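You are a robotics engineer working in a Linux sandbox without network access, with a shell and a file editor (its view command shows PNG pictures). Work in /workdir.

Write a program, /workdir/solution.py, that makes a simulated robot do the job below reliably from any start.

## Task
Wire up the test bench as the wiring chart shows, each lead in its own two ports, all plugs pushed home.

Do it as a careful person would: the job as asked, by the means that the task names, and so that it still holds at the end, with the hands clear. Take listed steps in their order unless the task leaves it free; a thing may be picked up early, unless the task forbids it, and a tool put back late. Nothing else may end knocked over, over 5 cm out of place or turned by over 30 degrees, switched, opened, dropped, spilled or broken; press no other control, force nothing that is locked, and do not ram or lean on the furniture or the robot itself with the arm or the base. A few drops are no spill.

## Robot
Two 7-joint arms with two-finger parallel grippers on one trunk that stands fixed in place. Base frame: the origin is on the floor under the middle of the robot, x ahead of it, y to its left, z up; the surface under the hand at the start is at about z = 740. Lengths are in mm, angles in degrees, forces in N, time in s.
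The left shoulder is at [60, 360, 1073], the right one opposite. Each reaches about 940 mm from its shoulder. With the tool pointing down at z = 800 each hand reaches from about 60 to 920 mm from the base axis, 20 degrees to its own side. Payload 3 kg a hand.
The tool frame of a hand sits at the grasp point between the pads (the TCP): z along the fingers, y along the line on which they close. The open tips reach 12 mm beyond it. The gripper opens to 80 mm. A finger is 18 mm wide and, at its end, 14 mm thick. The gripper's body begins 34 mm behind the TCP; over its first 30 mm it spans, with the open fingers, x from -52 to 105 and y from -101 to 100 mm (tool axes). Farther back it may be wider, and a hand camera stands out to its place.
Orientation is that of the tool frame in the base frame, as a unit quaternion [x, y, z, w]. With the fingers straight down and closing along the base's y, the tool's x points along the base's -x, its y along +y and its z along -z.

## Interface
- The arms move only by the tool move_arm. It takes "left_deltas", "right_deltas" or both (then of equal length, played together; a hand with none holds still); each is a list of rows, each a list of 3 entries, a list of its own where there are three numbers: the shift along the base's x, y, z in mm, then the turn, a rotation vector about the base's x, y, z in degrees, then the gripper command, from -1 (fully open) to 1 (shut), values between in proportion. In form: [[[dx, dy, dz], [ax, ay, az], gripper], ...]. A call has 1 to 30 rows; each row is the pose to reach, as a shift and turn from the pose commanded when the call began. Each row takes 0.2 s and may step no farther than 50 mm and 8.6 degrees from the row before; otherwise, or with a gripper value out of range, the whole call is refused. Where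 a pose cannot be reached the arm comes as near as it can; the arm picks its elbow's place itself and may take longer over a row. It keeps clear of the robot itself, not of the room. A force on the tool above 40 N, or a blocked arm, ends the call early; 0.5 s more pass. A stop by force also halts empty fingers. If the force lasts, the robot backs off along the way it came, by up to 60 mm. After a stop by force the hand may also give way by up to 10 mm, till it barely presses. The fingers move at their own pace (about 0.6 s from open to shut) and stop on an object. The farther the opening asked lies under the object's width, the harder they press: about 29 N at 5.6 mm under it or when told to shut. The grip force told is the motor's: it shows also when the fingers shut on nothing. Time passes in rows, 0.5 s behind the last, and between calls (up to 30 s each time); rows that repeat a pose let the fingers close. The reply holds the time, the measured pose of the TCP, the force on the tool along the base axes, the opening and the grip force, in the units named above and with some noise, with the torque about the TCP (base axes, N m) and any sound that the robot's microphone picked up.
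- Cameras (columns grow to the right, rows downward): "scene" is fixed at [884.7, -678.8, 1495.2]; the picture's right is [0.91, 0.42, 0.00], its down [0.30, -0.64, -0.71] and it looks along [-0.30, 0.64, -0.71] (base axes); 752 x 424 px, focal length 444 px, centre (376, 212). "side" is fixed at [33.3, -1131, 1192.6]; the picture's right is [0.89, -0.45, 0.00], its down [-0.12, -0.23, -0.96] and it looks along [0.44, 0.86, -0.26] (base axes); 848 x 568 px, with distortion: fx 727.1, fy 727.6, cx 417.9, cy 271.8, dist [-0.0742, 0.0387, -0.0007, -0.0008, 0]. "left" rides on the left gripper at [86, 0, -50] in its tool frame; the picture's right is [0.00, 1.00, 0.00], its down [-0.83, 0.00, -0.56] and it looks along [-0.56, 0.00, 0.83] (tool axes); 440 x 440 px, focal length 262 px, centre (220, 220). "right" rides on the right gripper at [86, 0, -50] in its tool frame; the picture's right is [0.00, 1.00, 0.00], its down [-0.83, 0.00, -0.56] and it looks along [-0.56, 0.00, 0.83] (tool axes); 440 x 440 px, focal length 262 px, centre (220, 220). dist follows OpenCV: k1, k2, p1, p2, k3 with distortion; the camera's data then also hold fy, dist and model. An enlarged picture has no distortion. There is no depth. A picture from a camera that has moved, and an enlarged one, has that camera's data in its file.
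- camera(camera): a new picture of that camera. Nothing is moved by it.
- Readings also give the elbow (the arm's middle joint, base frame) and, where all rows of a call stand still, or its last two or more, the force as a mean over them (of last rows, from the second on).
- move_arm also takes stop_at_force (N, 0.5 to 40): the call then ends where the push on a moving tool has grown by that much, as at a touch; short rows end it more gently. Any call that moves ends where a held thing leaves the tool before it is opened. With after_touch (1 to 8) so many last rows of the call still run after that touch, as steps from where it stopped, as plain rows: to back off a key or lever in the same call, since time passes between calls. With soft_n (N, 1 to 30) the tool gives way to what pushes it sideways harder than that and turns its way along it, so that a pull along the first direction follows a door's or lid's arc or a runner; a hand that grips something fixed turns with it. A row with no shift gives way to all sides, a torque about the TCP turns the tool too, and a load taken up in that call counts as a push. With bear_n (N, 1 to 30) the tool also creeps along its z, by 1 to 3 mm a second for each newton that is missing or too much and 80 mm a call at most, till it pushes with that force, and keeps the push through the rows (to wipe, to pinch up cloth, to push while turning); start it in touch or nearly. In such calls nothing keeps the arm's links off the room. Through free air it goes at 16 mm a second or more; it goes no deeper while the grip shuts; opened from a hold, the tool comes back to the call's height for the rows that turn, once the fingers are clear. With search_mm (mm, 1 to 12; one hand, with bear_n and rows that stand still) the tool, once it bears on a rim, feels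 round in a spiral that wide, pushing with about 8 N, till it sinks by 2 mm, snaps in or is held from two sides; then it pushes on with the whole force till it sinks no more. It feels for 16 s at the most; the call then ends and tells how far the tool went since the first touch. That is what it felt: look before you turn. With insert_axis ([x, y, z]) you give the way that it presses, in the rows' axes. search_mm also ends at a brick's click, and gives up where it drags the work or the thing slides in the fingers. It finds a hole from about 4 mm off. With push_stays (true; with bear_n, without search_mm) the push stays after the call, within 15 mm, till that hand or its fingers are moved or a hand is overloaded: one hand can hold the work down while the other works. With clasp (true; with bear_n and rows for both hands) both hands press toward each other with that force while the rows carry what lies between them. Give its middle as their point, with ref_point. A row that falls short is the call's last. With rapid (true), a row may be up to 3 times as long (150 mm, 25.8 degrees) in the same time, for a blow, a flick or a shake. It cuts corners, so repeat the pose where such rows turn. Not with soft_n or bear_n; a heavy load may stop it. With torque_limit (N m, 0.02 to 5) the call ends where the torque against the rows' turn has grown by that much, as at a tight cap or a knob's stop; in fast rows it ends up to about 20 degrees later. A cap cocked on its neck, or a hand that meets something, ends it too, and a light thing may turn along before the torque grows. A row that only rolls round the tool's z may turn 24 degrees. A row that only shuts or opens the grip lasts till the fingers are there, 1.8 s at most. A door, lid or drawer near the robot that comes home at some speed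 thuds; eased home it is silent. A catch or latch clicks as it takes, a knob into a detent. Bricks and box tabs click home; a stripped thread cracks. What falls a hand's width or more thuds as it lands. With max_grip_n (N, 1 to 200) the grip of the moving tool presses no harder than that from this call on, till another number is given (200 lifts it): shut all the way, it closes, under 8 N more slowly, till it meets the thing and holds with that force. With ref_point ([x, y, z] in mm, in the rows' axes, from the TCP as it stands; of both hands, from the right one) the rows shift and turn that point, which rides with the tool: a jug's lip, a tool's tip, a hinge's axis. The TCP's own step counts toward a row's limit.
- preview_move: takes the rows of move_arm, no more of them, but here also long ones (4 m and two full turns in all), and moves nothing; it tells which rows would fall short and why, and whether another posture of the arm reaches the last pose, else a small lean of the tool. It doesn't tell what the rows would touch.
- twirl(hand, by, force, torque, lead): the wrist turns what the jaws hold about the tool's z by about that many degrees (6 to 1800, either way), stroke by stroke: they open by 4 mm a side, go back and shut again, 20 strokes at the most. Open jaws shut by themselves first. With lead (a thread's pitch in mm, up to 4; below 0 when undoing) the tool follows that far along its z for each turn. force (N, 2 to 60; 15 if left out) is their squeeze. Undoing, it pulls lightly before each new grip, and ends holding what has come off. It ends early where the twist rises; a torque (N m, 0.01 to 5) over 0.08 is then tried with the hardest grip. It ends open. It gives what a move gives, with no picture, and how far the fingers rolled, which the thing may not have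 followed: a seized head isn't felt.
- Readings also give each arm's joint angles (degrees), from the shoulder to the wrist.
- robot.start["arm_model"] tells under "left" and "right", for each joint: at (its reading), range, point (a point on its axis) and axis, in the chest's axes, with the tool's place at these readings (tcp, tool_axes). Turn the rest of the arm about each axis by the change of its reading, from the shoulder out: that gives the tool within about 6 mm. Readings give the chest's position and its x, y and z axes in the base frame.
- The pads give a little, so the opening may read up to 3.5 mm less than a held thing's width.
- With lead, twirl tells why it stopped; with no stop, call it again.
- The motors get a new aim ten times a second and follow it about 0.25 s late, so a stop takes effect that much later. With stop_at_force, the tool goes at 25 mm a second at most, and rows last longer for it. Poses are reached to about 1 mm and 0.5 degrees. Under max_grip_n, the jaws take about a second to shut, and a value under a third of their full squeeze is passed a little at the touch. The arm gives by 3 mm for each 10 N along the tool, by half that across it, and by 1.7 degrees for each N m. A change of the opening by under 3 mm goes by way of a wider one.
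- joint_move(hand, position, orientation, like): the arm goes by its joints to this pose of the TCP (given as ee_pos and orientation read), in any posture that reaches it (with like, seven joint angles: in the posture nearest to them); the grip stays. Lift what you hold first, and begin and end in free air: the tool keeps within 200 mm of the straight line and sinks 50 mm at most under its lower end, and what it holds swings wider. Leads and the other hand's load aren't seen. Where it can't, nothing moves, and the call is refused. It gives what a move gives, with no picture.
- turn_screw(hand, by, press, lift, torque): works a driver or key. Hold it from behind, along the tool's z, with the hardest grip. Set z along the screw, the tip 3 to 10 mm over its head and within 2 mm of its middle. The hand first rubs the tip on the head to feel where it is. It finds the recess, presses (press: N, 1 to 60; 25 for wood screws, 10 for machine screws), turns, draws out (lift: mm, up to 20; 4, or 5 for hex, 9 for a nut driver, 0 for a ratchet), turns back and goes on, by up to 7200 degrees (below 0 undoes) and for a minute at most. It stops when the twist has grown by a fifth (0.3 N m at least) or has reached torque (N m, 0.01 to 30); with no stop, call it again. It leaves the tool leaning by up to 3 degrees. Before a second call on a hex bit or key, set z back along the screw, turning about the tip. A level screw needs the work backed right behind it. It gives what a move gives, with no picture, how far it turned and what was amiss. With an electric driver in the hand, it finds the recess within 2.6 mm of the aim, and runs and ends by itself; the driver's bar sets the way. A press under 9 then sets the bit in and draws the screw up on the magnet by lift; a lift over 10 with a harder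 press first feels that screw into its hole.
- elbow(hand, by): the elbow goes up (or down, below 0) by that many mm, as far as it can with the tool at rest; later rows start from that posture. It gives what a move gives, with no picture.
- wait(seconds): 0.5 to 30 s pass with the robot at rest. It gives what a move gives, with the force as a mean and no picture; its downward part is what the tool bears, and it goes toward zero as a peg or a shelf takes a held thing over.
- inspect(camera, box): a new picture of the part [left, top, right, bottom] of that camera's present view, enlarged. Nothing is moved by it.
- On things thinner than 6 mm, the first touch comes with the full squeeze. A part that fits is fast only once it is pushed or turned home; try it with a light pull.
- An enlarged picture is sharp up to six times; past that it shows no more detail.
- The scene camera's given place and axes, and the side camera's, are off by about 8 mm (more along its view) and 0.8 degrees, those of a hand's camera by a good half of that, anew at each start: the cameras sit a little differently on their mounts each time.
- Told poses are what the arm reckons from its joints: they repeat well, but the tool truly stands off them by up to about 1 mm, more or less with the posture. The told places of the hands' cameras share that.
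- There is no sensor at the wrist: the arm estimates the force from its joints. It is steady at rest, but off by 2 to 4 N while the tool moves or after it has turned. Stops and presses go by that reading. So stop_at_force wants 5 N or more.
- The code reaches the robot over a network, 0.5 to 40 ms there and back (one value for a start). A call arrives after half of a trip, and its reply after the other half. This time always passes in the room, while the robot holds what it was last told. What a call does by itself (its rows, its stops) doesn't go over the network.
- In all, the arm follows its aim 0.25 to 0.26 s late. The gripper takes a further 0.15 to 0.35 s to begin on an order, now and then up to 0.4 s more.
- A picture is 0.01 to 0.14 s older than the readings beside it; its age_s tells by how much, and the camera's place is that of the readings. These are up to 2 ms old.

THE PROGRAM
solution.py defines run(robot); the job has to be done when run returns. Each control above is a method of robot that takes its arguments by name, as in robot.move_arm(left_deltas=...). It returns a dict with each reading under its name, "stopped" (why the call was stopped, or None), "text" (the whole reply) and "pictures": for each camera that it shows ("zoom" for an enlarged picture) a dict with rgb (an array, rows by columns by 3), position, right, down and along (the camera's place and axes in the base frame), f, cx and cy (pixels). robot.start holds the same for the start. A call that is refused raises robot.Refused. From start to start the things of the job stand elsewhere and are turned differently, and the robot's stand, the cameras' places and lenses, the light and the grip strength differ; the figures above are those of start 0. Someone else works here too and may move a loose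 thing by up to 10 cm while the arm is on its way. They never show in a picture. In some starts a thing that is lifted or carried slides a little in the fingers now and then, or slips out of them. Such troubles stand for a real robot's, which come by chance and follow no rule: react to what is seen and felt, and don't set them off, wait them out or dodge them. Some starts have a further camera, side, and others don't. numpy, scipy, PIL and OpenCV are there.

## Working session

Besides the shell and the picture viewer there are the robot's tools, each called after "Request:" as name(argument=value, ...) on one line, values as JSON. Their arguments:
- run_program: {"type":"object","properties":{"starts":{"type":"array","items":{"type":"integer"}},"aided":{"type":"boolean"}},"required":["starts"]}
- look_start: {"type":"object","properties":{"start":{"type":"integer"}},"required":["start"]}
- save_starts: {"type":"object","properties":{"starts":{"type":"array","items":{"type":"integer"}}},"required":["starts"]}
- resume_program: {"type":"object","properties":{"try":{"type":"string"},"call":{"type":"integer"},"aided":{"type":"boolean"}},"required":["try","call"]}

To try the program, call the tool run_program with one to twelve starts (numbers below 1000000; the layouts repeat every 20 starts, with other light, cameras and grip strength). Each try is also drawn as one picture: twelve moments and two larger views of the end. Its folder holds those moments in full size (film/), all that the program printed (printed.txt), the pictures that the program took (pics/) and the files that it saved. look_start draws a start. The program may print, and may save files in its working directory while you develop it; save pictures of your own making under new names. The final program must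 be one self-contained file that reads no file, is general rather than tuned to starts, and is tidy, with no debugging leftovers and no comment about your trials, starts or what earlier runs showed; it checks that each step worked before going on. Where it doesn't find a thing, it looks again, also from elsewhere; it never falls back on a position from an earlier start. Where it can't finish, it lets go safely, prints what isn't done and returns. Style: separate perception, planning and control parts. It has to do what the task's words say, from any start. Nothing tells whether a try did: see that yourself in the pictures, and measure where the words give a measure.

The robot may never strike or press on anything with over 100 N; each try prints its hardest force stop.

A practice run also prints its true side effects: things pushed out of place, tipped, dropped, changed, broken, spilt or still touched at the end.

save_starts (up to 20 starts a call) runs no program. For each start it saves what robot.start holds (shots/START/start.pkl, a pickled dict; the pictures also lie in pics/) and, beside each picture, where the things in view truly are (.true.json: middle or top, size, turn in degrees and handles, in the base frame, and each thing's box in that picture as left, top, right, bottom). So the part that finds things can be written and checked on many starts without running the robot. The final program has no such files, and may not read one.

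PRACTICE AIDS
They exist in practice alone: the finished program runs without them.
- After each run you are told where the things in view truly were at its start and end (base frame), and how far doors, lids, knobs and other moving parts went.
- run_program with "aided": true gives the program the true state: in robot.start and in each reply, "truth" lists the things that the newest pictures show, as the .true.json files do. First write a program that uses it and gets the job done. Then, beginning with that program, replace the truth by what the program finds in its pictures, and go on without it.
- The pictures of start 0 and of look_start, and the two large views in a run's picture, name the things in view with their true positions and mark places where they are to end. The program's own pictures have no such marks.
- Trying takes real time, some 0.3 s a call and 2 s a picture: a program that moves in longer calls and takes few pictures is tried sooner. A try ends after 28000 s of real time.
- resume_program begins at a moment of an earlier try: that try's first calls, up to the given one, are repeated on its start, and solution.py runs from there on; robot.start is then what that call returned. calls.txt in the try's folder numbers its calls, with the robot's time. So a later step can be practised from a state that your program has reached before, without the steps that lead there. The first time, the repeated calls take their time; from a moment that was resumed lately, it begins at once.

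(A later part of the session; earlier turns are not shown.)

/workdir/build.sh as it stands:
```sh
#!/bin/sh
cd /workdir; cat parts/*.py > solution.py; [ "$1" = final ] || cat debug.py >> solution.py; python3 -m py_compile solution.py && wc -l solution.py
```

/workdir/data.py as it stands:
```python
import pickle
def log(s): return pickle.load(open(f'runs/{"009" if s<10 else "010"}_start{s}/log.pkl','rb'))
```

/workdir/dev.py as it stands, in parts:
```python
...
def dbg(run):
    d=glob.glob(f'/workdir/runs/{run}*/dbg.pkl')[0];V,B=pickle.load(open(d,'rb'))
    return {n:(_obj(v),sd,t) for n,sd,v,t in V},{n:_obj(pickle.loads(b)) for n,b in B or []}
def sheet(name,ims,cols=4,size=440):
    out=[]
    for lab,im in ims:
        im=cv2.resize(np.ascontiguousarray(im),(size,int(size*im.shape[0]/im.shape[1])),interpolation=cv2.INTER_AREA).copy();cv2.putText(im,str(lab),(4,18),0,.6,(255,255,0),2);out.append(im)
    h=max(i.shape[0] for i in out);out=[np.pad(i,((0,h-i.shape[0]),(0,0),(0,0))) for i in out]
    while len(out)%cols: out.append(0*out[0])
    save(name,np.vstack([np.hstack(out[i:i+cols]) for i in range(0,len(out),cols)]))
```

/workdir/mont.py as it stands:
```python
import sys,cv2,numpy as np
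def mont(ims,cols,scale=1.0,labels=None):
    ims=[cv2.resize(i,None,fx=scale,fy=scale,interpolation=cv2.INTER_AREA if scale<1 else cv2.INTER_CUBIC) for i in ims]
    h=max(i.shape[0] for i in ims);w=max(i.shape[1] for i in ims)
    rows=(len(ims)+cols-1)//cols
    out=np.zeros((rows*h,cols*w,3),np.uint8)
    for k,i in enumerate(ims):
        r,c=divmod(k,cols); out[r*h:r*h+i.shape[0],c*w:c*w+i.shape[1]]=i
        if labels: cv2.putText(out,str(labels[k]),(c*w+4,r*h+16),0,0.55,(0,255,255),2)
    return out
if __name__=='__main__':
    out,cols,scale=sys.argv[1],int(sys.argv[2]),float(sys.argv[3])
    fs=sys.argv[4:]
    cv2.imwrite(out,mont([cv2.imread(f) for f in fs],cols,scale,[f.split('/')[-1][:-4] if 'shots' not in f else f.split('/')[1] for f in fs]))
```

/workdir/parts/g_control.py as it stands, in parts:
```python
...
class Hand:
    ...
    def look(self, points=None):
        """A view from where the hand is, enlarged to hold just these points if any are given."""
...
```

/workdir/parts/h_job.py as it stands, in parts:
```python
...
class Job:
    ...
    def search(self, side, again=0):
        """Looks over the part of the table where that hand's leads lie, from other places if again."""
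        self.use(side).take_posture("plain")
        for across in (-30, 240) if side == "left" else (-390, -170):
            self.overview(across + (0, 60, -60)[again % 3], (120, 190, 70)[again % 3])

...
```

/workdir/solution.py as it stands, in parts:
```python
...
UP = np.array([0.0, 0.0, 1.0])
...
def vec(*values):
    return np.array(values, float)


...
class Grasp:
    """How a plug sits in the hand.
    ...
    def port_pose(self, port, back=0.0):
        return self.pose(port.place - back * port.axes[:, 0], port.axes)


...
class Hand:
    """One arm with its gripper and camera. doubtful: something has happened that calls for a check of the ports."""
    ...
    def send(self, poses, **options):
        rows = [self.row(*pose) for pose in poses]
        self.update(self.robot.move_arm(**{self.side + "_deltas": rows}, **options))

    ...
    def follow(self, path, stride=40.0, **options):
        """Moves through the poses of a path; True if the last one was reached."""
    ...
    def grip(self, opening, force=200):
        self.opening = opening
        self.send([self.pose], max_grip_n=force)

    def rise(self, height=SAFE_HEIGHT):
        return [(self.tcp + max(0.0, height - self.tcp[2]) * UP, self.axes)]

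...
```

View /workdir/v/a.png

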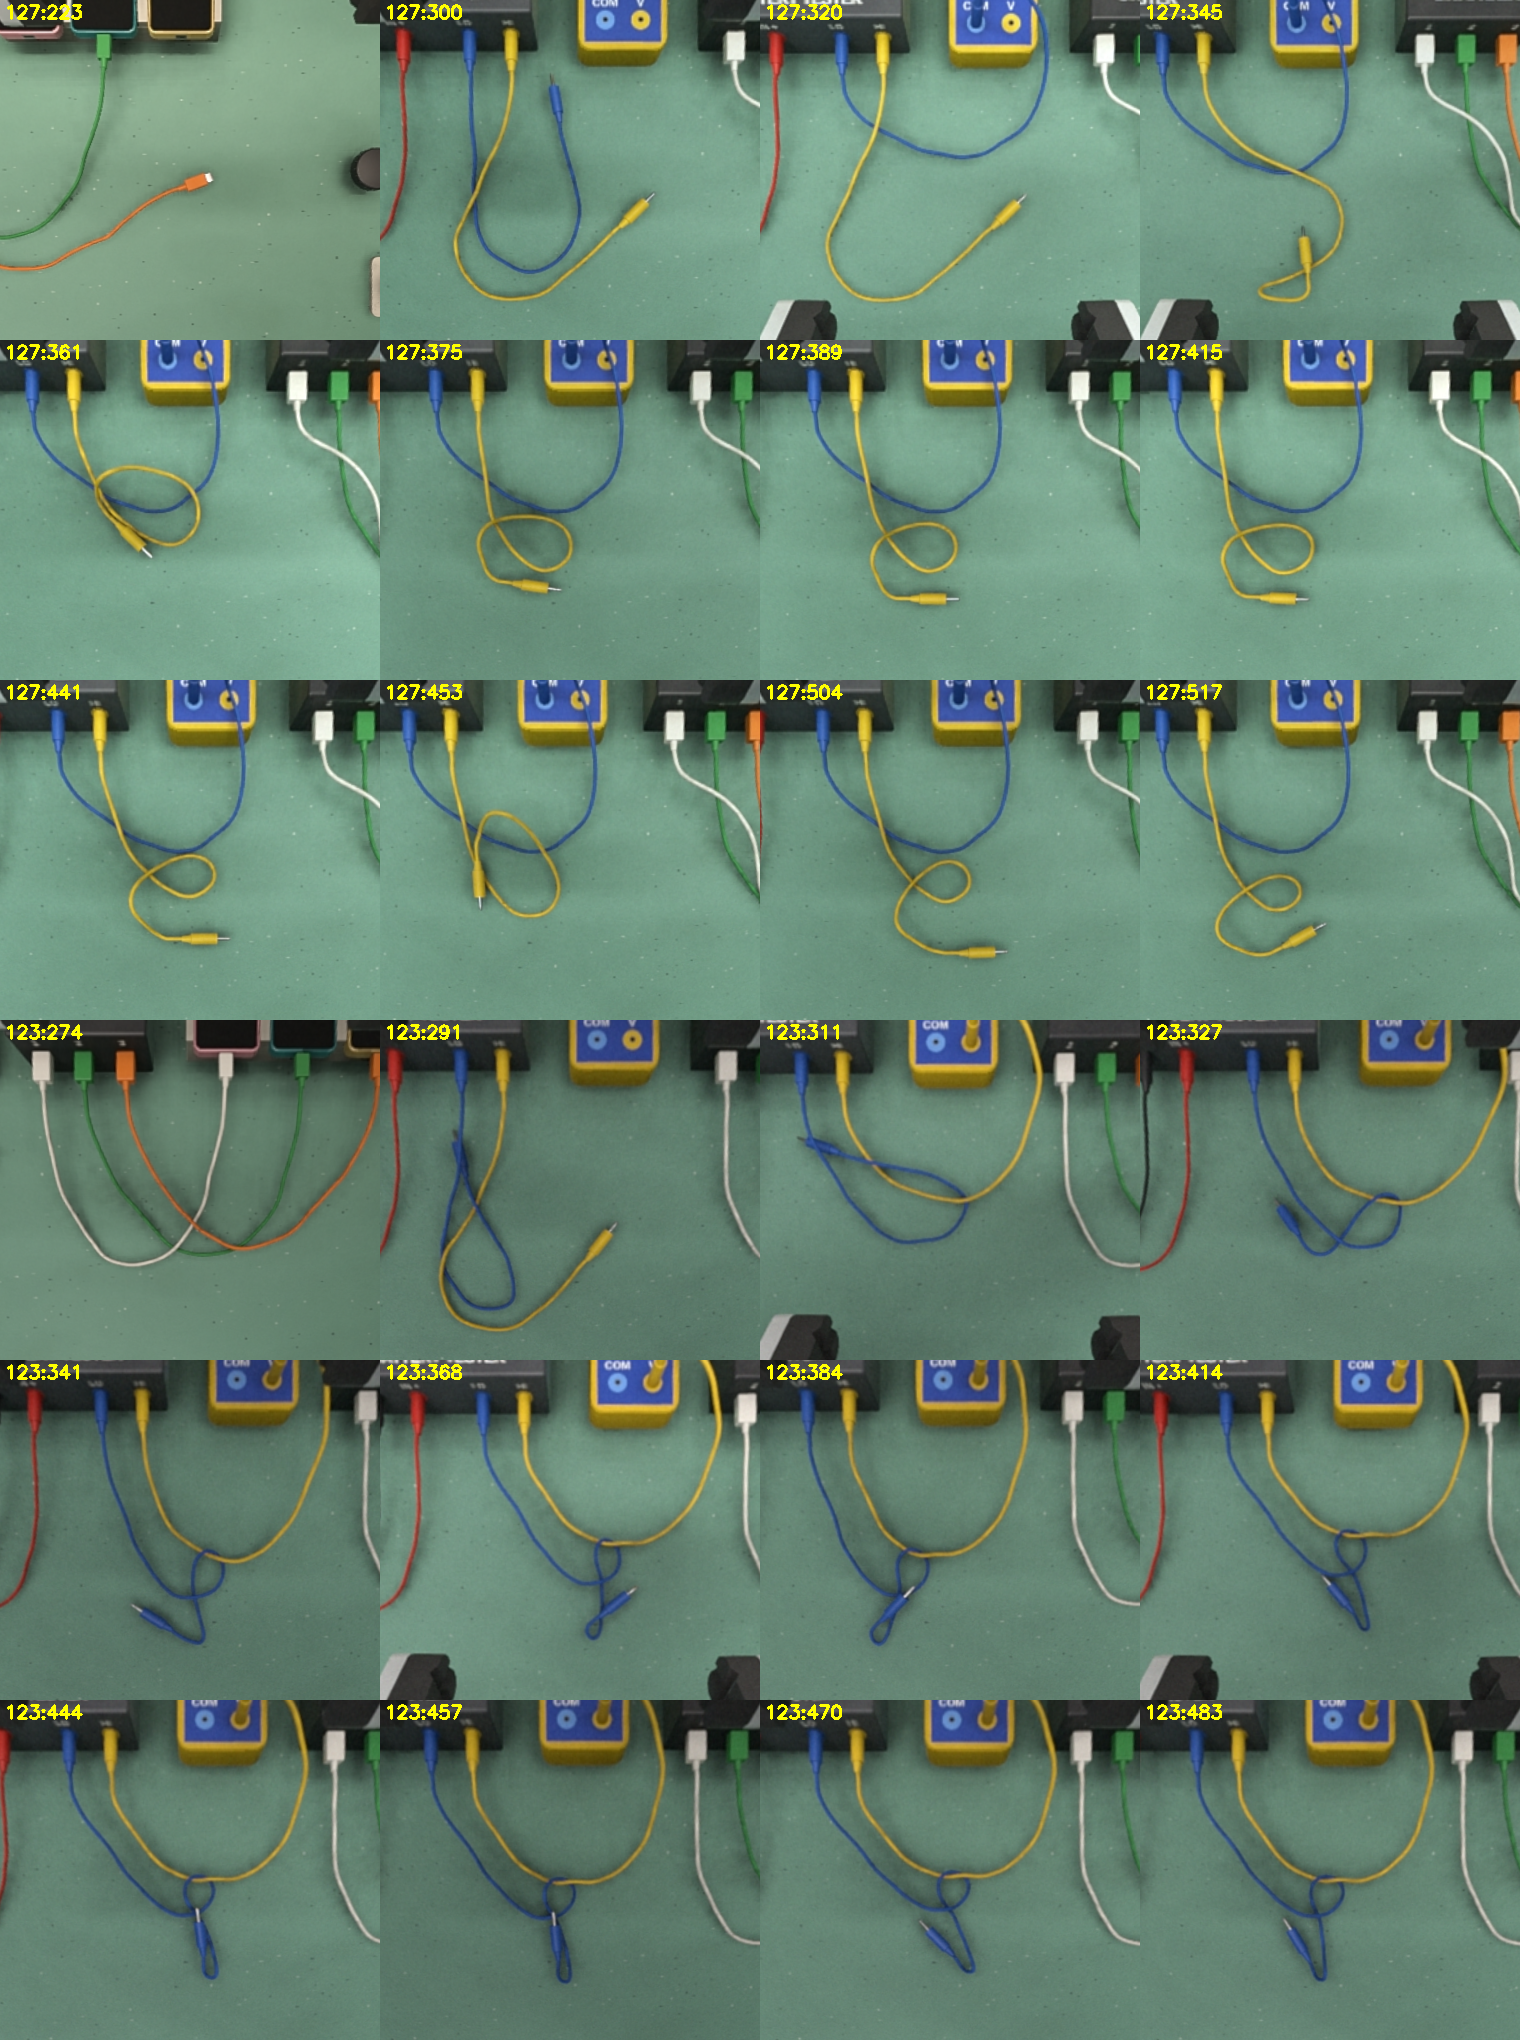

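```bash
cd /workdir && ls runs | sed 's/_start.*//' | uniq -c | tr '\n' ' '; grep -n -i "force\b\|passed its limit" runs/021_start123/calls.txt | head; grep -n -i "passed its limit\|heard: thud" runs/021_start1*/log.txt | cut -c1-250; cat runs/021_start123/printed.txt; cat > t45.py <<'E'
import re,glob,sys,collections
rows=[]
for f in sorted(glob.glob('/workdir/runs/0*/log.txt')):
    r=f.split('/')[3]
    if int(r[:3])<int(sys.argv[1]): continue
    last=None;look=None;went=0
    for l in open(f):
        if 'close_look' in l: look=re.search(r'\] (-?\d+) s([\d.]+)',l.split('close_look')[1]);went=0
        if ' close_on ' in l: last=re.search(r'close_on (\w+) (\S+) (\w+) tilt(\d+) lead([\d.]+) floor(-?[\d.]+) gap([\d.]+) skew(-?\d+) at \[(.*?)\] shut(\S+)',l)
        if 'went' in l: went+=1
        m=re.search(r'\[(\d+) .*press_home (.*) (True|False) off',l)
        if m and last and look: rows.append((r,m[1],m[2],m[3]=='True',last[2],int(last[4]),float(last[6]),float(last[10]),int(look[1]),float(look[2]),went))
print(len(rows))
for x in rows:
    if not x[3]: print(x)
c=collections.Counter((x[4],'meter' in x[2],x[5]>30,x[7],x[3]) for x in rows)
for k in sorted(c):
    if k[0]=='banana': print(k,c[k])
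E
python3 t45.py 10
```

```text
      1 002       1 003       1 004       1 005       1 006       1 007       1 008      10 009      10 010       1 011       1 012       6 013      12 014      12 015      12 016      12 017       1 018       1 019       1 020      12 021 runs/021_start123/log.txt:138:[462 t858]   ~ move_arm heard: thud | stopped in row 1 (left hand): the force on the tool passed its limit at 50 N (the readings are from after the stop); the commanded pose is now the mea
runs/021_start136/log.txt:108:[334 t583]   ~ move_arm stopped in row 4 (left hand): the force on the tool passed its limit at 40 N (the readings are from after the stop); the commanded pose is now the mea
RESULT filled 14 attempts 28 real1919
950
('013_start0', '708', 'phone C', False, 'usb-c', 0, 1.2, 11.2, -19, 0.87, 2)
('013_start0', '740', 'phone C', False, 'usb-c', 0, 1.1, 11.2, 4, 0.87, 2)
('013_start0', '775', 'phone C', False, 'usb-c', 0, 1.8, 11.2, 11, 0.87, 2)
('013_start0', '812', 'phone C', False, 'usb-c', 0, 1.5, 11.2, 13, 0.88, 2)
('013_start0', '834', 'phone C', False, 'usb-c', 20, 0.8, 11.4, 19, 0.9, 2)
('013_start0', '856', 'phone C', False, 'usb-c', 0, 1.5, 11.2, 2, 0.9, 2)
('013_start0', '878', 'phone C', False, 'usb-c', 0, 0.6, 11.6, 15, 0.89, 2)
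('013_start0', '900', 'phone C', False, 'usb-c', 0, 1.8, 11.2, 8, 0.84, 2)
('013_start0', '922', 'phone C', False, 'usb-c', 0, 1.0, 11.2, 6, 0.86, 2)
('013_start0', '944', 'phone C', False, 'usb-c', 0, 0.5, 11.6, 13, 0.88, 2)
('013_start0', '966', 'phone C', False, 'usb-c', 0, 1.5, 11.6, 28, 0.88, 2)
('013_start0', '988', 'phone C', False, 'usb-c', 0, 1.0, 11.2, 4, 0.87, 2)
('014_start25', '457', 'meter COM', False, 'banana', 45, 0.6, 9.4, -54, 0.88, 2)
('014_start28', '508', 'phone C', False, 'usb-c', 0, 1.6, 11.3, -23, 0.76, 2)
('015_start33', '487', 'meter COM', False, 'banana', 45, 0.6, 9.9, 6, 0.79, 2)
('015_start33', '512', 'meter COM', False, 'banana', 45, 1.4, 9.6, 7, 0.83, 2)
('015_start36', '168', 'supply +', False, 'banana', 40, 1.4, 10.0, 24, 0.85, 2)
('016_start50', '320', 'meter V', False, 'banana', 45, 0.6, 9.8, -37, 0.83, 2)
('016_start50', '399', 'meter V', False, 'banana', 45, 0.7, 10.0, -45, 0.92, 2)
('017_start105', '180', 'tester IN-', False, 'banana', 40, 0.9, 9.8, 56, 0.77, 2)
('017_start105', '282', 'tester IN-', False, 'banana', 40, 1.2, 10.1, 23, 0.83, 2)
('017_start105', '304', 'tester IN-', False, 'banana', 40, 1.1, 10.1, 17, 0.89, 2)
('017_start105', '327', 'tester IN-', False, 'banana', 40, 1.3, 10.1, 15, 0.89, 2)
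('017_start105', '350', 'tester IN-', False, 'banana', 40, 1.2, 10.1, 15, 0.88, 2)
('017_start105', '372', 'tester IN-', False, 'banana', 45, 1.0, 10.1, 15, 0.87, 2)
('017_start105', '467', 'tester IN-', False, 'banana', 40, 0.5, 10.1, 11, 0.85, 2)
('017_start105', '489', 'tester IN-', False, 'banana', 40, 0.9, 9.8, 13, 0.89, 2)
('017_start105', '511', 'tester IN-', False, 'banana', 40, 0.7, 10.1, 15, 0.87, 2)
('017_start105', '533', 'tester IN-', False, 'banana', 40, 0.8, 10.1, 13, 0.88, 2)
('017_start105', '555', 'tester IN-', False, 'banana', 40, 1.6, 10.1, 13, 0.88, 2)
('017_start105', '577', 'tester IN-', False, 'banana', 40, 1.2, 9.8, 17, 0.84, 2)
('017_start105', '599', 'tester IN-', False, 'banana', 40, 1.2, 10.1, 17, 0.88, 2)
('017_start105', '621', 'tester IN-', False, 'banana', 40, 1.0, 10.1, 13, 0.88, 2)
('017_start105', '643', 'tester IN-', False, 'banana', 40, 1.0, 10.1, 15, 0.89, 2)
('020_start116', '129', 'charger 1', False, 'usb-a', 0, 0.8, 15.3, 13, 0.88, 1)
('021_start123', '358', 'meter COM', False, 'banana', 45, 1.7, 10.0, 58, 0.89, 2)
('021_start123', '404', 'meter COM', False, 'banana', 45, 2.4, 9.2, -43, 0.81, 2)
('021_start127', '335', 'meter V', False, 'banana', 45, 0.6, 9.5, -45, 0.89, 2)
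('banana', False, False, 9.1, True) 1
('banana', False, False, 9.2, True) 1
('banana', False, False, 9.3, True) 3
('banana', False, False, 9.4, True) 15
('banana', False, False, 9.5, True) 19
('banana', False, False, 9.6, True) 43
('banana', False, False, 9.7, True) 27
('banana', False, False, 9.8, True) 25
('banana', False, False, 9.9, True) 54
('banana', False, False, 10.0, True) 6
('banana', False, False, 10.1, True) 4
('banana', False, True, 9.2, True) 3
('banana', False, True, 9.3, True) 3
('banana', False, True, 9.4, True) 16
('banana', False, True, 9.5, True) 26
('banana', False, True, 9.6, True) 34
('banana', False, True, 9.7, True) 17
('banana', False, True, 9.8, False) 3
('banana', False, True, 9.8, True) 33
('banana', False, True, 9.9, True) 44
('banana', False, True, 10.0, False) 1
('banana', False, True, 10.0, True) 15
('banana', False, True, 10.1, False) 12
('banana', False, True, 10.1, True) 9
('banana', False, True, 10.2, True) 1
('banana', False, True, 10.3, True) 1
('banana', True, True, 9.1, True) 1
('banana', True, True, 9.2, False) 1
('banana', True, True, 9.2, True) 1
('banana', True, True, 9.3, True) 2
('banana', True, True, 9.4, False) 1
('banana', True, True, 9.4, True) 9
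('banana', True, True, 9.5, False) 1
('banana', True, True, 9.5, True) 16
('banana', True, True, 9.6, False) 1
('banana', True, True, 9.6, True) 17
('banana', True, True, 9.7, True) 13
('banana', True, True, 9.8, False) 1
('banana', True, True, 9.8, True) 20
('banana', True, True, 9.9, False) 1
('banana', True, True, 9.9, True) 27
('banana', True, True, 10.0, False) 2
('banana', True, True, 10.0, True) 10
('banana', True, True, 10.1, True) 6
('banana', True, True, 10.2, True) 1
('banana', True, True, 10.3, True) 1
```

```bash
cd /workdir && cat > t46.py <<'E'
import re,glob,sys,collections
rows=[]
for f in sorted(glob.glob('/workdir/runs/0*/log.txt')):
    r=f.split('/')[3]
    if int(r[:3])<int(sys.argv[1]): continue
    last=None;look=None;went=[]
    for l in open(f):
        if 'close_look' in l: look=re.search(r'\] (-?\d+) s([\d.]+)',l.split('close_look')[1]);went=[]
        if ' close_on ' in l: last=re.search(r'close_on (\w+) (\S+) (\w+) tilt(\d+) lead([\d.]+) floor(-?[\d.]+) gap([\d.]+) skew(-?\d+) at \[(.*?)\] shut(\S+)',l)
        if 'went' in l: went.append(re.search(r'went.*?(\[.*?\])',l)[1])
        m=re.search(r'\[(\d+) .*press_home (.*) (True|False) off (\[.*\])',l)
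        if m and last and look and 'meter' in m[2]: rows.append((int(look[1]),r,m[1],m[2][6:],m[3],'lead',last[5],'fl',last[6],'gap',last[7],'skew',last[8],'w',last[10],re.sub(' +',' ',m[4]),went))
rows.sort()
for x in rows:
    if abs(x[0])>=30 or x[4]=='False': print(*x)
print(len(rows))
import numpy as np
O=np.array([[float(v) for v in x[15].strip('[]').split()] for x in rows if x[4]=='True' and abs(x[0])<30]);print(O.mean(0),O.std(0))
E
python3 t46.py 13; sed -n 134,140p runs/021_start123/log.txt | cut -c1-400; sed -n 459,464p runs/021_start123/calls.txt | cut -c1-300
```

```text
-62 021_start127 533 V True lead 19.0 fl 1.8 gap 6 skew 16 w 9.9 [-0.8 -0.2 1.2] ['[-0.9, 0.5, -6.5]']
-54 014_start25 457 COM False lead 19.0 fl 0.6 gap 6 skew 8 w 9.4 [-19.9 -1.7 0.2] ['[-0.4, 0.2, -12.0]', '[0.4, 0.4, -4.8]']
-53 021_start122 341 V True lead 19.0 fl 1.4 gap 6 skew 8 w 9.8 [ 0.4 -0.3 2.2] ['[-2.2, 0.5, -7.0]']
-52 015_start43 329 V True lead 19.0 fl 0.8 gap 6 skew 8 w 9.8 [-0.4 -0.3 0.2] ['[-0.2, 0.1, -5.9]']
-52 017_start106 373 V True lead 19.0 fl 0.6 gap 6 skew 8 w 9.6 [0.5 0.3 1.4] ['[-1.9, -0.8, -13.5]']
-47 015_start43 311 COM True lead 19.0 fl 0.6 gap 6 skew 0 w 9.5 [-0.2 -0.7 0.2] ['[-0.4, -0.1, -6.0]']
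-45 015_start33 331 V True lead 19.0 fl 1.6 gap 6 skew 16 w 9.4 [0.3 0.8 0.8] ['[-0.6, 0.0, -6.1]']
-45 015_start45 358 V True lead 19.0 fl 0.4 gap 6 skew 0 w 10.0 [-0.8 0. 0.1] ['[-0.6, 0.0, -6.3]']
-45 015_start49 271 V True lead 19.0 fl 1.0 gap 6 skew 16 w 10.0 [-0.1 -1.1 0.8] ['[-1.6, 0.8, -6.8]']
-45 016_start50 399 V False lead 19.0 fl 0.7 gap 6 skew 0 w 10.0 [-23.4 -0.4 5.9] ['[-6.4, 0.3, -4.9]', '[-6.2, 0.5, -3.4]']
-45 017_start107 329 V True lead 19.0 fl 0.6 gap 6 skew 0 w 9.9 [-0.6 -0. 0.2] ['[-0.3, 0.2, -6.4]']
-45 017_start109 300 V True lead 19.0 fl 1.0 gap 6 skew 16 w 9.4 [-2.3 0.5 1.3] ['[-0.7, 0.3, -6.4]']
-45 021_start127 335 V False lead 19.0 fl 0.6 gap 6 skew 0 w 9.5 [-20.4 -1.5 0.4] ['[-0.7, 0.4, -5.9]', '[0.9, 1.1, -4.3]']
-43 014_start26 282 V True lead 19.0 fl 2.4 gap 6 skew 0 w 9.9 [-1.2 0.4 -0.4] ['[-0.3, 0.2, -6.3]']
-43 015_start48 357 V True lead 19.0 fl 1.0 gap 6 skew 0 w 9.7 [-0.6 0.3 1.1] ['[-0.2, 0.2, -6.2]']
-43 016_start56 399 V True lead 19.0 fl 0.9 gap 6 skew 0 w 9.5 [-2.1 -0.2 0.7] ['[0.1, 0.1, -6.2]']
-43 021_start123 404 COM False lead 22.0 fl 2.4 gap 6 skew 28 w 9.2 [-23.7 -0.2 9.4] ['[1.2, 3.1, -4.8]', '[-10.3, -0.9, -9.7]']
-41 017_start119 319 V True lead 19.0 fl 1.1 gap 6 skew 0 w 9.7 [-0.7 0.3 1.3] ['[-0.2, 0.2, -9.3]']
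-39 013_start7 297 V True lead 19.0 fl 0.7 gap 6 skew 0 w 9.8 [1.2 0.2 0.5] ['[-0.8, 0.2, -7.2]']
-39 014_start22 301 V True lead 19.0 fl 0.9 gap 6 skew 0 w 9.9 [0.2 0.9 0.9] ['[-0.3, 0.0, -8.9]']
-39 015_start39 342 V True lead 19.0 fl 0.9 gap 6 skew 0 w 9.6 [-0.8 0.4 -0.2] ['[-0.2, -0.1, -10.0]']
-39 016_start51 310 V True lead 19.0 fl 0.6 gap 6 skew 0 w 10.1 [-0.5 0.1 -0.3] ['[0.0, 0.1, -9.0]']
-39 016_start57 345 COM True lead 19.0 fl 0.8 gap 6 skew 0 w 9.9 [1.1 0.9 0.3] ['[-0.4, 0.0, -5.9]']
-39 021_start120 295 V True lead 19.0 fl 0.9 gap 6 skew 0 w 10.0 [0. 0.4 0.5] ['[0.1, -0.1, -6.3]']
-39 021_start123 304 V True lead 19.0 fl 0.8 gap 6 skew 0 w 9.8 [-1. 0.2 1.6] ['[-1.7, -0.9, -13.6]']
-39 021_start131 325 V True lead 19.0 fl 1.4 gap 6 skew 0 w 9.8 [0. 0.2 0.2] ['[-0.2, -0.2, -6.8]']
-38 014_start35 253 V True lead 19.0 fl -0.2 gap 6 skew 0 w 9.5 [ 0. -0.2 -0. ] ['[-0.6, 0.0, -6.4]']
-38 017_start110 277 V True lead 19.0 fl 1.8 gap 6 skew 0 w 9.9 [-1.3 0.7 0.1] ['[-0.3, 0.4, -6.1]']
-37 014_start29 240 V True lead 19.0 fl 0.5 gap 6 skew 0 w 9.5 [-0.9 0.5 0.4] ['[-0.1, 0.2, -5.8]']
-37 016_start50 320 V False lead 19.0 fl 0.6 gap 6 skew 0 w 9.8 [-23.6 0.1 -3.4] ['[-0.3, 0.4, -6.1]', '[2.7, 0.0, -3.6]']
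-36 014_start31 291 V True lead 19.0 fl 1.2 gap 6 skew 0 w 9.8 [0.2 0.4 0.4] ['[-0.1, 0.4, -6.3]']
-36 016_start53 343 COM True lead 19.0 fl 0.2 gap 3.5 skew 8 w 9.6 [-0.9 0.3 0.5] ['[-0.1, -0.2, -5.9]']
-36 017_start101 302 COM True lead 19.0 fl 0.7 gap 6 skew 0 w 9.4 [-0.7 -0.5 0.4] ['[-0.9, 1.0, -13.2]']
-36 021_start120 313 COM True lead 19.0 fl 1.2 gap 6 skew 0 w 10.0 [0.6 0.5 0.4] ['[-0.1, -0.2, -6.4]']
-34 015_start36 357 COM True lead 19.0 fl 0.7 gap 6 skew 0 w 9.6 [-0.1 0.1 -0.3] ['[-0.3, -0.2, -6.1]']
-34 016_start55 296 COM True lead 19.0 fl 1.2 gap 6 skew 0 w 9.7 [ 0.3 -0. -0.2] ['[-0.1, 0.1, -6.1]']
-34 017_start101 284 V True lead 19.0 fl 0.4 gap 6 skew 0 w 9.8 [-1.3 -0.3 -0.6] ['[-0.5, 0.0, -6.7]']
-32 014_start23 270 V True lead 19.0 fl 0.4 gap 6 skew 0 w 9.9 [-1.4 0.3 1. ] ['[-0.4, 0.2, -6.2]']
-32 016_start40 312 V True lead 19.0 fl 1.7 gap 6 skew 0 w 9.5 [0.5 1.1 0.1] ['[-0.7, 0.2, -6.4]']
-32 016_start42 338 V True lead 19.0 fl 0.9 gap 6 skew 0 w 9.9 [-0.6 -0.3 0.5] ['[-0.3, 0.3, -6.2]']
-32 017_start103 307 V True lead 19.0 fl 1.1 gap 6 skew 0 w 9.5 [-1.4 0.7 0.2] ['[-0.2, -0.1, -6.0]']
-32 017_start110 295 COM True lead 19.0 fl 0.4 gap 6 skew 0 w 9.9 [-1.1 -0.1 1.1] ['[-0.5, 0.0, -6.1]']
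-32 017_start118 289 COM True lead 19.0 fl 1.1 gap 6 skew 0 w 9.3 [-0.2 -0.6 -0.6] ['[-0.1, 0.2, -6.2]']
-32 021_start133 317 COM True lead 19.0 fl 1.3 gap 6 skew 8 w 9.5 [-1.5 -0.1 0.3] ['[-0.6, 0.1, -5.9]']
-32 021_start135 310 COM True lead 19.0 fl 1.6 gap 6 skew 0 w 9.4 [ 0.2 -0.1 0.4] ['[-0.5, -0.1, -6.4]']
-32 021_start136 398 V True lead 19.0 fl 1.6 gap 6 skew 0 w 9.9 [-0.7 0.9 -0.5] ['[0.1, 0.0, -6.6]']
6 015_start33 487 COM False lead 19.0 fl 0.6 gap 3.5 skew -0 w 9.9 [-23.4 0.2 -5.7] ['[4.7, -1.2, -9.3]', '[5.2, -0.3, -8.5]']
7 015_start33 512 COM False lead 19.0 fl 1.4 gap 6 skew -0 w 9.6 [-24.2 0.5 -1.7] ['[1.7, -1.0, -10.5]', '[1.8, -0.7, -10.7]']
30 021_start123 499 COM True lead 19.0 fl 0.3 gap 3.5 skew -0 w 9.8 [-0.9 -0.4 1.3] ['[-0.3, 0.1, -6.1]']
45 017_start103 344 COM True lead 19.0 fl 0.7 gap 6 skew -0 w 9.2 [-8.1 0.6 -0.1] ['[-0.1, -0.4, -6.0]']
54 015_start48 421 COM True lead 19.0 fl 0.7 gap 6 skew -8 w 9.7 [-2.6 0.3 0.8] ['[-0.8, 0.0, -6.7]']
58 021_start123 358 COM False lead 19.0 fl 1.7 gap 6 skew -16 w 10.0 [-19.8 -6.2 4.3] ['[3.3, -0.5, -4.7]', '[-5.9, 2.5, -2.8]']
132
[-0.49     0.14     0.19875] [1.02208121 0.44485953 0.67573918]
[449 t840] close_on True banana plain tilt0 lead6 floor0.8 gap6 skew0 at [541.6 120.3] shut9.8
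[455 t848] lay_down [515.6 119.3 850. ]
[457 t850] STEP meter COM leaning blue/a [531.2 126.5] 6 s0.77 try 9  j [ 8. 24. 16. 98.  0. 75. 24.] loose 1 / 1 real1705 cpu73
[459 t852] close_look blue/a [530.2 126.5] 4 s0.76 
[462 t858]   ~ move_arm heard: thud | stopped in row 1 (left hand): the force on the tool passed its limit at 50 N (the readings are from after the stop); the commanded pose is now the mea
[462 t858] close_on True banana plain tilt0 lead28 floor4.6 gap6 skew0 at [515.2 125.5] shut6.0
[468 t866] lay_down [494.1 107.1 850.2]
459 852.5 s inspect
460 855.2 s move_arm
461 857.0 s move_arm
462 858.3 s move_arm
463 859.6 s move_arm
464 861.4 s move_arm
```

```bash
cd /workdir && sed -n '/^\[320 .*STEP/,/^\[345 /p' runs/021_start127/log.txt | cut -c1-420; echo; grep -B4 -A2 "^\[457 .*press_home" runs/014_start25/log.txt | cut -c1-420; grep -n "SHAPES" -A8 parts/d_plugs.py | sed -n 1,24p; ls runs/021_start127/pics | wc -l
```

```text
[320 t570] STEP meter V leaning yellow/a [555.6  32.9] -47 s0.78 try 1  j [ -4.  -4.  34. 144. -85.  18. -71.] loose 1 / 1 real962 cpu64
[322 t573] close_look yellow/a [556.6  32.9] -45 s0.89 
[326 t579] close_on True banana leaning tilt45 lead19.0 floor0.6 gap6 skew0 at [552.4  37.1] shut9.5
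[331 t595]   ~ move_arm the left went: [-0.7, 0.4, -5.9] | (left hand): sank; 
[334 t616]   ~ move_arm the left went: [0.9, 1.1, -4.3]
[335 t618] press_home meter V False off [-20.4  -1.5   0.4] w9.5
[337 t625] unroll [-13.4, 40.8, 47.7, 117.6, -114.5, 42.6, -62.9]
[343 t635] lay_down [496.4  63.7 850.4]
[345 t637] STEP meter V leaning yellow/a [517.6  59.4] 4 s0.77 try 2  j [-26.   4.  64. 138. -83.  27. -71.] loose 1 / 1 real1140 cpu66

[444 t775] close_look blue/a [600.9 -37.9] -54 s0.88 true [603.0, -40.0, 746.0] yaw-54 tilt90
[448 t782] close_on True banana leaning tilt45 lead19.0 floor0.6 gap6 skew8 at [597.4 -33. ] shut9.4
[453 t798]   ~ move_arm the left went: [-0.4, 0.2, -12.0] | (left hand): sank; 
[456 t819]   ~ move_arm the left went: [0.4, 0.4, -4.8]
[457 t821] press_home meter COM False off [-19.9  -1.7   0.2] w9.7
[459 t828] unroll [12.1, 37.7, 27.3, 108.6, -101.6, 36.8, -62.2]
[465 t837] lay_down [588.1 -29.5 850.2]
19:SHAPES = {"banana": Shape(26.0, 11.0, 11.0, 13.0, 9.5, 9.7, True),
20-          "usb-a": Shape(26.0, 16.0, 8.0, 9.0, 8.0, 15.0),
21-          "usb-c": Shape(22.0, 12.4, 6.6, 6.3, 8.0, 11.2),
22-          "cable": Shape(18.0, CABLE, CABLE, 0.0, 0.0, 2.0, True)}
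23-
24-# How a lead differs from the mat: log red/green, log blue/green and log green.
25-TINTS = {"black": (0.25, 0.12, -0.88), "red": (1.33, 0.0, -0.76), "blue": (-0.17, 0.64, -0.34),
26-         "yellow": (0.43, -1.0, 0.26), "white": (0.28, 0.08, 0.44), "green": (-0.42, -0.48, -0.1),
27-         "orange": (0.9, -0.62, -0.14)}
--
44:        return SHAPES[self.kind]
45-
46-    def outline(self):
47-        """Points along the plug, from its tip to the end of its relief."""
48-        half = self.shape.length / 2
49-        return self.centre + np.linspace(half + self.shape.metal, -half - self.shape.relief, 9)[:, None] * heading(self.yaw)
50-
51-
52-class TopMap:
--
131:    half, wide = SHAPES[kind].length / 2, SHAPES[kind].width / 2
132-    zones = [(0.4, (np.abs(along) < half - 1) & (across < wide - 3)),
133-             (0.4, (np.abs(along) < half - 1) & (across >= wide - 3) & (across < wide - 0.5)),
134-             (0.2, (along < -half - 2) & (along > -half - 18) & (across < 2)),
200
```

```bash
cd /workdir && python3 - <<'E'
exec(open('/workdir/dev.py').read())
V,B=dbg('021_start127');b=B[320];p=[p for p in b.ports if p.name=='meter V'][0]
g=Grasp('banana','leaning',45,19.0,0.6);print(g.port_pose(p)[0],p.place,p.axes[:,0])
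E
sed -n 324,336p runs/021_start127/calls.txt
cat parts/*.py > solution.py; cat >> solution.py <<'E'

def run(robot):
    h=Hand(robot,'left');h.opening=0
    def show(t): print(t,h.tcp.round(1),h.width,[l[:260] for l in h.text.split('\n') if l and not l.startswith(('right','chest','left_j','left_el','left joints','time','left_ee','left_ori'))])
    show('start')
    robot.camera(camera='left')
    h.send([h.pose]*3,bear_n=15,search_mm=4,insert_axis=[0,0,-1]);show('search')
    robot.camera(camera='left');robot.inspect(camera='scene',box=[330,130,480,230])
    h.send([h.pose]*10,bear_n=25,insert_axis=[0,0,-1]);show('push')
    robot.camera(camera='left')
E
```

```text
[719.88  33.9  791.  ] [730.12  33.9  772.  ] [ 0.  0. -1.]
324 576.0 s move_arm
325 578.0 s move_arm
326 579.1 s move_arm
327 580.2 s move_arm
328 586.0 s move_arm
329 590.4 s move_arm
330 591.9 s move_arm
331 595.2 s move_arm
332 596.7 s move_arm
333 597.6 s move_arm
334 615.8 s move_arm
335 617.5 s move_arm
336 623.2 s move_arm
```

Request:
resume_program(try="021_start127", call=330, aided=true)

```text
start 127: the program ran to its end; ended at 613 s after 6 calls; force stops 0; side effects: tb yellow lead b is still touched; picture: runs/022_start127/film.png
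truly, at the start (base frame, mm): black lead middle [590.0, 327.0, 743.0]; black plug middle [689.0, 367.0, 745.0], turned -59.0 degrees; black plug middle [715.0, 323.0, 745.0], turned -59.0 degrees; red lead middle [540.0, 253.0, 743.0]; red plug middle [661.0, 269.0, 745.0], turned -95.0 degrees; red plug middle [656.0, 217.0, 745.0], turned -95.0 degrees; blue lead middle [548.0, 126.0, 743.0]; blue plug middle [663.0, 165.0, 745.0], turned -84.0 degrees; blue plug middle [669.0, 113.0, 745.0], turned -84.0 degrees; yellow lead middle [498.0, 59.0, 744.0]; yellow plug middle [620.0, 52.0, 745.0], turned -105.0 degrees; yellow plug middle [605.0, 3.0, 745.0], turned -106.0 degrees; white lead middle [603.0, -31.0, 742.0]; white plug middle [681.0, 60.0, 744.0], turned -94.0 degrees; white plug middle [680.0, 8.0, 743.0], turned -94.0 degrees; green lead middle [581.0, -197.0, 742.0]
truly, at the end (base frame, mm): black lead middle [599.0, 384.0, 755.0]; black plug middle [708.0, 420.0, 770.0], turned -90.0 degrees; black plug middle [708.0, 288.0, 770.0], turned -90.0 degrees; red lead middle [591.0, 319.0, 755.0]; red plug middle [708.0, 380.0, 770.0], turned -90.0 degrees; red plug middle [707.0, 250.0, 770.0], turned -90.0 degrees; blue lead middle [668.0, 75.0, 766.0]; blue plug middle [708.0, 190.0, 770.0], turned -90.0 degrees; blue plug middle [729.0, 66.0, 783.0], turned 87.0 degrees; yellow lead middle [660.0, 36.0, 773.0]; yellow plug middle [707.0, 152.0, 770.0], turned -90.0 degrees; yellow plug middle [728.0, 33.0, 785.0], turned 85.0 degrees; white lead middle [605.0, -163.0, 758.0]; white plug middle [706.0, -52.0, 770.0], turned -90.0 degrees; white plug middle [707.0, -219.0, 769.0], turned -90.0 degrees; green lead middle [598.0, -191.0, 753.0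]
start [720.2  33.4 810.7] 9.9 ['left_wrist_force: [-1.3, 0.4, -0.6]', 'left_ft_torque: [-0.01, -0.06, -0.23]', 'left_width: 9.9', 'left_finger_force: 39.8']
search [717.3  33.5 794.8] 9.9 ['left_wrist_force: [6.8, 2.9, 4.8]', 'left_mean force: [-1.42, 1.07, 5.46]', 'left_ft_torque: [0.03, -0.23, -0.24]', 'left_width: 9.9', 'left_finger_force: 40.0', 'the left tool went since the first touch: [-1.9, 0.5, -4.3]']
push [716.8  33.4 794.1] 9.9 ['left_wrist_force: [1.2, 5.9, 24.4]', 'left_mean force: [2.38, 5.45, 22.64]', 'left_ft_torque: [0.18, -0.46, -0.05]', 'left_width: 9.9', 'left_finger_force: 40.0']
```

```bash
cd /workdir && ls runs/022_start127/pics | tail -12 && python3 - <<'E'
exec(open('/workdir/dev.py').read())
fs=sorted(glob.glob('/workdir/runs/022_start127/pics/*.png'))[-4:]
sheet('a',[(f.split('/')[-1],cv2.imread(f)[...,::-1]) for f in fs],4,400)
E
```

```text
378_left.json
378_left.png
381_left.json
381_left.png
382_zoom.json
382_zoom.png
384_left.json
384_left.png
```

View /workdir/v/a.png

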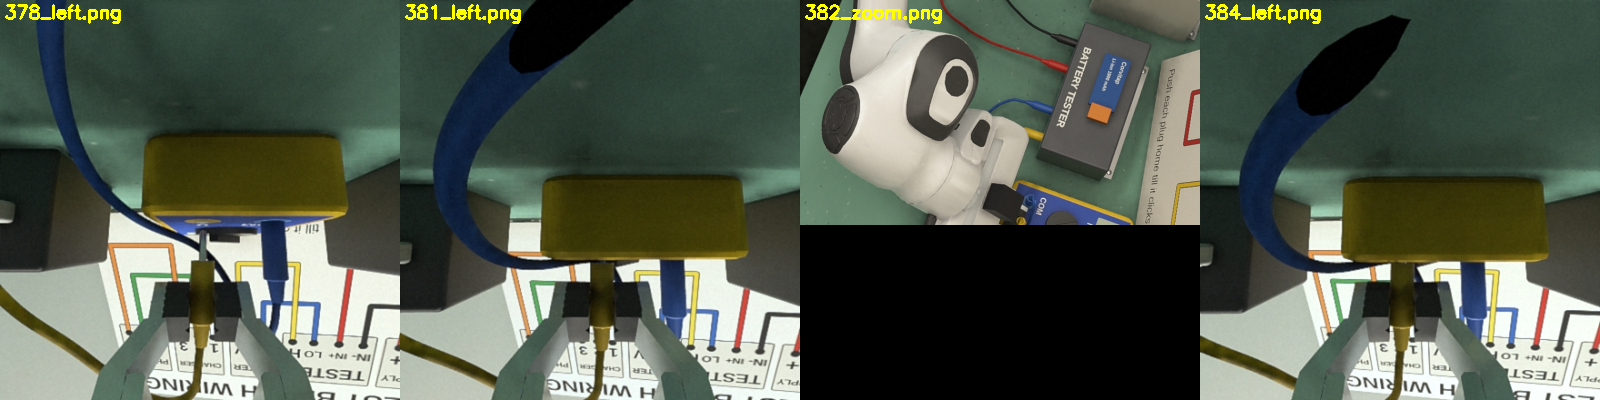

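```bash
cd /workdir && ./build.sh && python3 - <<'E'
import re,glob
cf=[];vf=[]
for f in sorted(glob.glob('/workdir/runs/0*/log.txt')):
    r=f.split('/')[3]
    if int(r[:3])<13 or int(r[:3]) in(18,19,20,22): continue
    T=open(f).read();ev=re.findall(r'press_home meter (\w+) (True|False)',T);steps=len(re.findall(r'STEP meter',T))
    if not ev: continue
    first=[e for e in ev if e[1]=='True']
    s=f"{r[:3]}/{r[9:]}:"+''.join(e[0][0]+('' if e[1]=='True' else 'x') for e in ev)+f"({steps})"
    (cf if first and first[0][0]=='COM' else vf).append(s)
print(len(cf),' '.join(cf));print(len(vf),' '.join(vf))
E
for r in $(ls runs | grep -E "start(16|36|56|116)$"); do echo "== $r"; python3 lg.py $r 0 260 | grep -v "gre\|ora\|whi" | cut -c1-170; done
```

```text
1889 solution.py
22 013/18:CV(3) 014/22:CV(3) 015/21:CV(5) 015/27:CV(4) 015/39:CV(2) 015/43:CV(4) 015/45:CV(6) 015/49:CV(2) 016/40:CV(3) 016/42:CV(4) 016/46:CV(5) 016/50:CVxVxV(17) 016/51:CV(3) 016/56:CV(3) 017/106:CV(3) 017/107:CV(3) 017/109:CV(2) 017/119:CV(2) 021/122:CV(4) 021/127:CVxV(17) 021/131:CV(3) 021/136:CV(3)
41 013/0:VC(2) 013/1:VC(4) 013/13:VC(5) 013/14:VC(3) 013/7:VC(2) 014/23:VC(4) 014/24:VC(3) 014/25:VCx(7) 014/26:VC(2) 014/28:VC(2) 014/29:VC(15) 014/30:VC(2) 014/31:VC(4) 014/35:VC(3) 015/33:VCxCx(15) 015/34:VC(5) 015/36:VC(3) 015/38:VC(5) 015/48:VC(7) 016/44:VC(3) 016/52:VC(4) 016/53:VC(3) 016/55:VC(3) 016/57:VC(4) 016/68:VC(5) 017/101:VC(3) 017/103:VC(5) 017/104:VC(3) 017/105:VC(3) 017/110:VC(3) 017/114:VC(5) 017/116:VC(3) 017/118:VC(3) 021/120:VC(3) 021/123:VCxCxC(13) 021/125:VC(3) 021/128:VC(4) 021/132:VC(3) 021/133:VC(3) 021/135:VC(3) 021/137:VC(3)
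== 010_start16
== 015_start36
41:- 58:+ 
73 IN- blaa 665,201 #0 |-49° s.79 |OK cable@563,258 f0.0 w2.8 |83 HEARD: POP |laid 539,147 |m92 supply +:None
94:IN+ 109:LO 124:HI 
139 IN- blaa 633,180 #1 |-10° s.83 |OK p20 l6 f0.3 w10.0 |laid 647,143
152 + reda 674,178 #2 |24° s.85 |OK l40 l18.5 f1.4 w10.0 |164 went[3.4, -1.0, -0] |167 went[4.5, 0.1, 1] |FAIL [-21.5 -3.6 2.7] w9.6 |laid 627,200
176:IN- 191:+ 206:1 
237:2 252:A 
== 016_start56
41:- 58:+ 
73 IN- blaa 666,201 #0 |-51° s.79 |OK cable@571,257 f0.3 w3.0 |83 HEARD: POP |laid 544,152 |m92 supply +:None
94:IN+ 109:LO 124:HI 
139 IN- blaa 632,176 #1 |-15° s.86 |OK p20 l6 f1.2 w9.9 |touch |laid 607,148
152:+ 
169 IN- blaa 676,223 #2 |161° s.80 |OK cable@605,223 f0.2 w2.7 |179 HEARD: POP |laid 574,123 |m188 supply +:None |m192
192 IN- blaa 636,184 #3 |36° s.82 |touch |OK cable@573,142 f3.7 w2.7 |laid 572,140
208:1 
237:2 253:A 
== 017_start116
41:- 59:+ 
74 IN- blaa 666,199 #0 |-51° s.75 |84 FORCE40 |no l40 l18.5 f1.0 w9.8
89 IN- blaa 665,200 #1 |-53° s.76 |OK cable@570,257 f0.0 w2.9 |99 HEARD: POP |laid 545,152 |m108 supply +:None
110:IN+ 125:LO 141:HI 
156 IN- blaa 631,175 #2 |-13° s.83 |OK cable@500,185 f0.8 w2.6 |laid 508,215
171 IN- blaa 637,189 #3 |-28° s.81 |OK cable@507,211 f0.4 w2.6 |laid 523,187
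187:1 
217:2 232:A 247:B 
== 020_start116
0 IN- blaa 666,199 #0 |-51° s.76 |OK l40 l18.5 f0.5 w9.8 |13 HEARD: POP |14 short joint 6 at its end (1 is at the  |laid 598,219
19 IN- blaa 637,212 #1 |-22° s.79 |touch |OK p0 l6 f4.6 w9.8 |laid 635,150
35:IN+ 51:LO 67:HI 82:IN- 99:+ 
Traceback (most recent call last):
  File "/workdir/lg.py", line 5, in <module>
    for l in open(f'/workdir/runs/{run}/log.txt'):
             ~~~~^^^^^^^^^^^^^^^^^^^^^^^^^^^^^^^^
FileNotFoundError: [Errno 2] No such file or directory: '/workdir/runs/010_start16/log.txt'
```

```bash
cd /workdir && cat parts/*.py > solution.py; cat >> solution.py <<'E'

def run(robot):
    h=Hand(robot,'left');h.opening=0
    def show(t): print(t,h.tcp.round(1),h.width,h.stopped,[l[:200] for l in h.text.split('\n') if 'heard' in l or 'went' in l])
    p0=h.pose
    h.send([h.pose]*3,bear_n=15,search_mm=4,insert_axis=[0,0,-1]);show('search')
    up=(p0[0]+4*UP,p0[1])
    h.follow([up],4);robot.camera(camera='left')
    h.follow([(up[0]-vec(50,0,0),up[1])],8);show('back');robot.camera(camera='left')
    h.follow([up],8);show('in');robot.camera(camera='left')
    h.follow([p0],3,stop_at_force=8)
    h.send([h.pose]*3,bear_n=15,search_mm=7,insert_axis=[0,0,-1]);show('search')
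    robot.camera(camera='left')
    h.grip(18);h.follow([(h.tcp-22*h.axes[:,2],h.axes)],8);show('off');h.follow(h.rise(850),25);show('up');robot.camera(camera='left')
    h.follow(h.rise(905),25);show('up');robot.camera(camera='left')
E
```

```text
(no output)
```

Request:
resume_program(try="021_start127", call=330)

```text
start 127: the program ran to its end; ended at 609 s after 16 calls; force stops 0; side effects: none; picture: runs/023_start127/film.png
truly, at the start (base frame, mm): black lead middle [590.0, 327.0, 743.0]; black plug middle [689.0, 367.0, 745.0], turned -59.0 degrees; black plug middle [715.0, 323.0, 745.0], turned -59.0 degrees; red lead middle [540.0, 253.0, 743.0]; red plug middle [661.0, 269.0, 745.0], turned -95.0 degrees; red plug middle [656.0, 217.0, 745.0], turned -95.0 degrees; blue lead middle [548.0, 126.0, 743.0]; blue plug middle [663.0, 165.0, 745.0], turned -84.0 degrees; blue plug middle [669.0, 113.0, 745.0], turned -84.0 degrees; yellow lead middle [498.0, 59.0, 744.0]; yellow plug middle [620.0, 52.0, 745.0], turned -105.0 degrees; yellow plug middle [605.0, 3.0, 745.0], turned -106.0 degrees; white lead middle [603.0, -31.0, 742.0]; white plug middle [681.0, 60.0, 744.0], turned -94.0 degrees; white plug middle [680.0, 8.0, 743.0], turned -94.0 degrees; green lead middle [581.0, -197.0, 742.0]
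truly, at the end (base frame, mm): black lead middle [599.0, 384.0, 755.0]; black plug middle [708.0, 420.0, 770.0], turned -90.0 degrees; black plug middle [708.0, 288.0, 770.0], turned -90.0 degrees; red lead middle [591.0, 319.0, 755.0]; red plug middle [708.0, 380.0, 770.0], turned -90.0 degrees; red plug middle [707.0, 250.0, 770.0], turned -90.0 degrees; blue lead middle [666.0, 74.0, 766.0]; blue plug middle [708.0, 190.0, 770.0], turned -90.0 degrees; blue plug middle [729.0, 66.0, 783.0], turned 87.0 degrees; yellow lead middle [658.0, 39.0, 772.0]; yellow plug middle [707.0, 152.0, 770.0], turned -90.0 degrees; yellow plug middle [729.0, 34.0, 783.0], turned 85.0 degrees; white lead middle [605.0, -163.0, 758.0]; white plug middle [706.0, -52.0, 770.0], turned -90.0 degrees; white plug middle [707.0, -219.0, 769.0], turned -90.0 degrees; green lead middle [598.0, -191.0, 753.0]
search [718.6  33.3 796.1] 9.9 stopped in row 3 (left hand): it sank and bears again, or is held from two sides; the commanded pose is now the measured one ['the left tool went since the first touch: [-0.7, 0.4, -5.8]']
back [670.   33.5 814.5] 9.9 None []
in [720.   33.3 814.8] 9.9 None []
search [719.2  33.6 792.8] 9.9 stopped in row 3 (left hand): it sank and bears again, or is held from two sides; the commanded pose is now the measured one ['the left tool went since the first touch: [-0.9, 0.4, -12.7]', 'heard: snap']
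off [703.9  34.3 807.8] 17.9 None []
up [703.4  33.7 850. ] 17.9 None []
up [703.3  34.4 904.8] 17.9 None []
```

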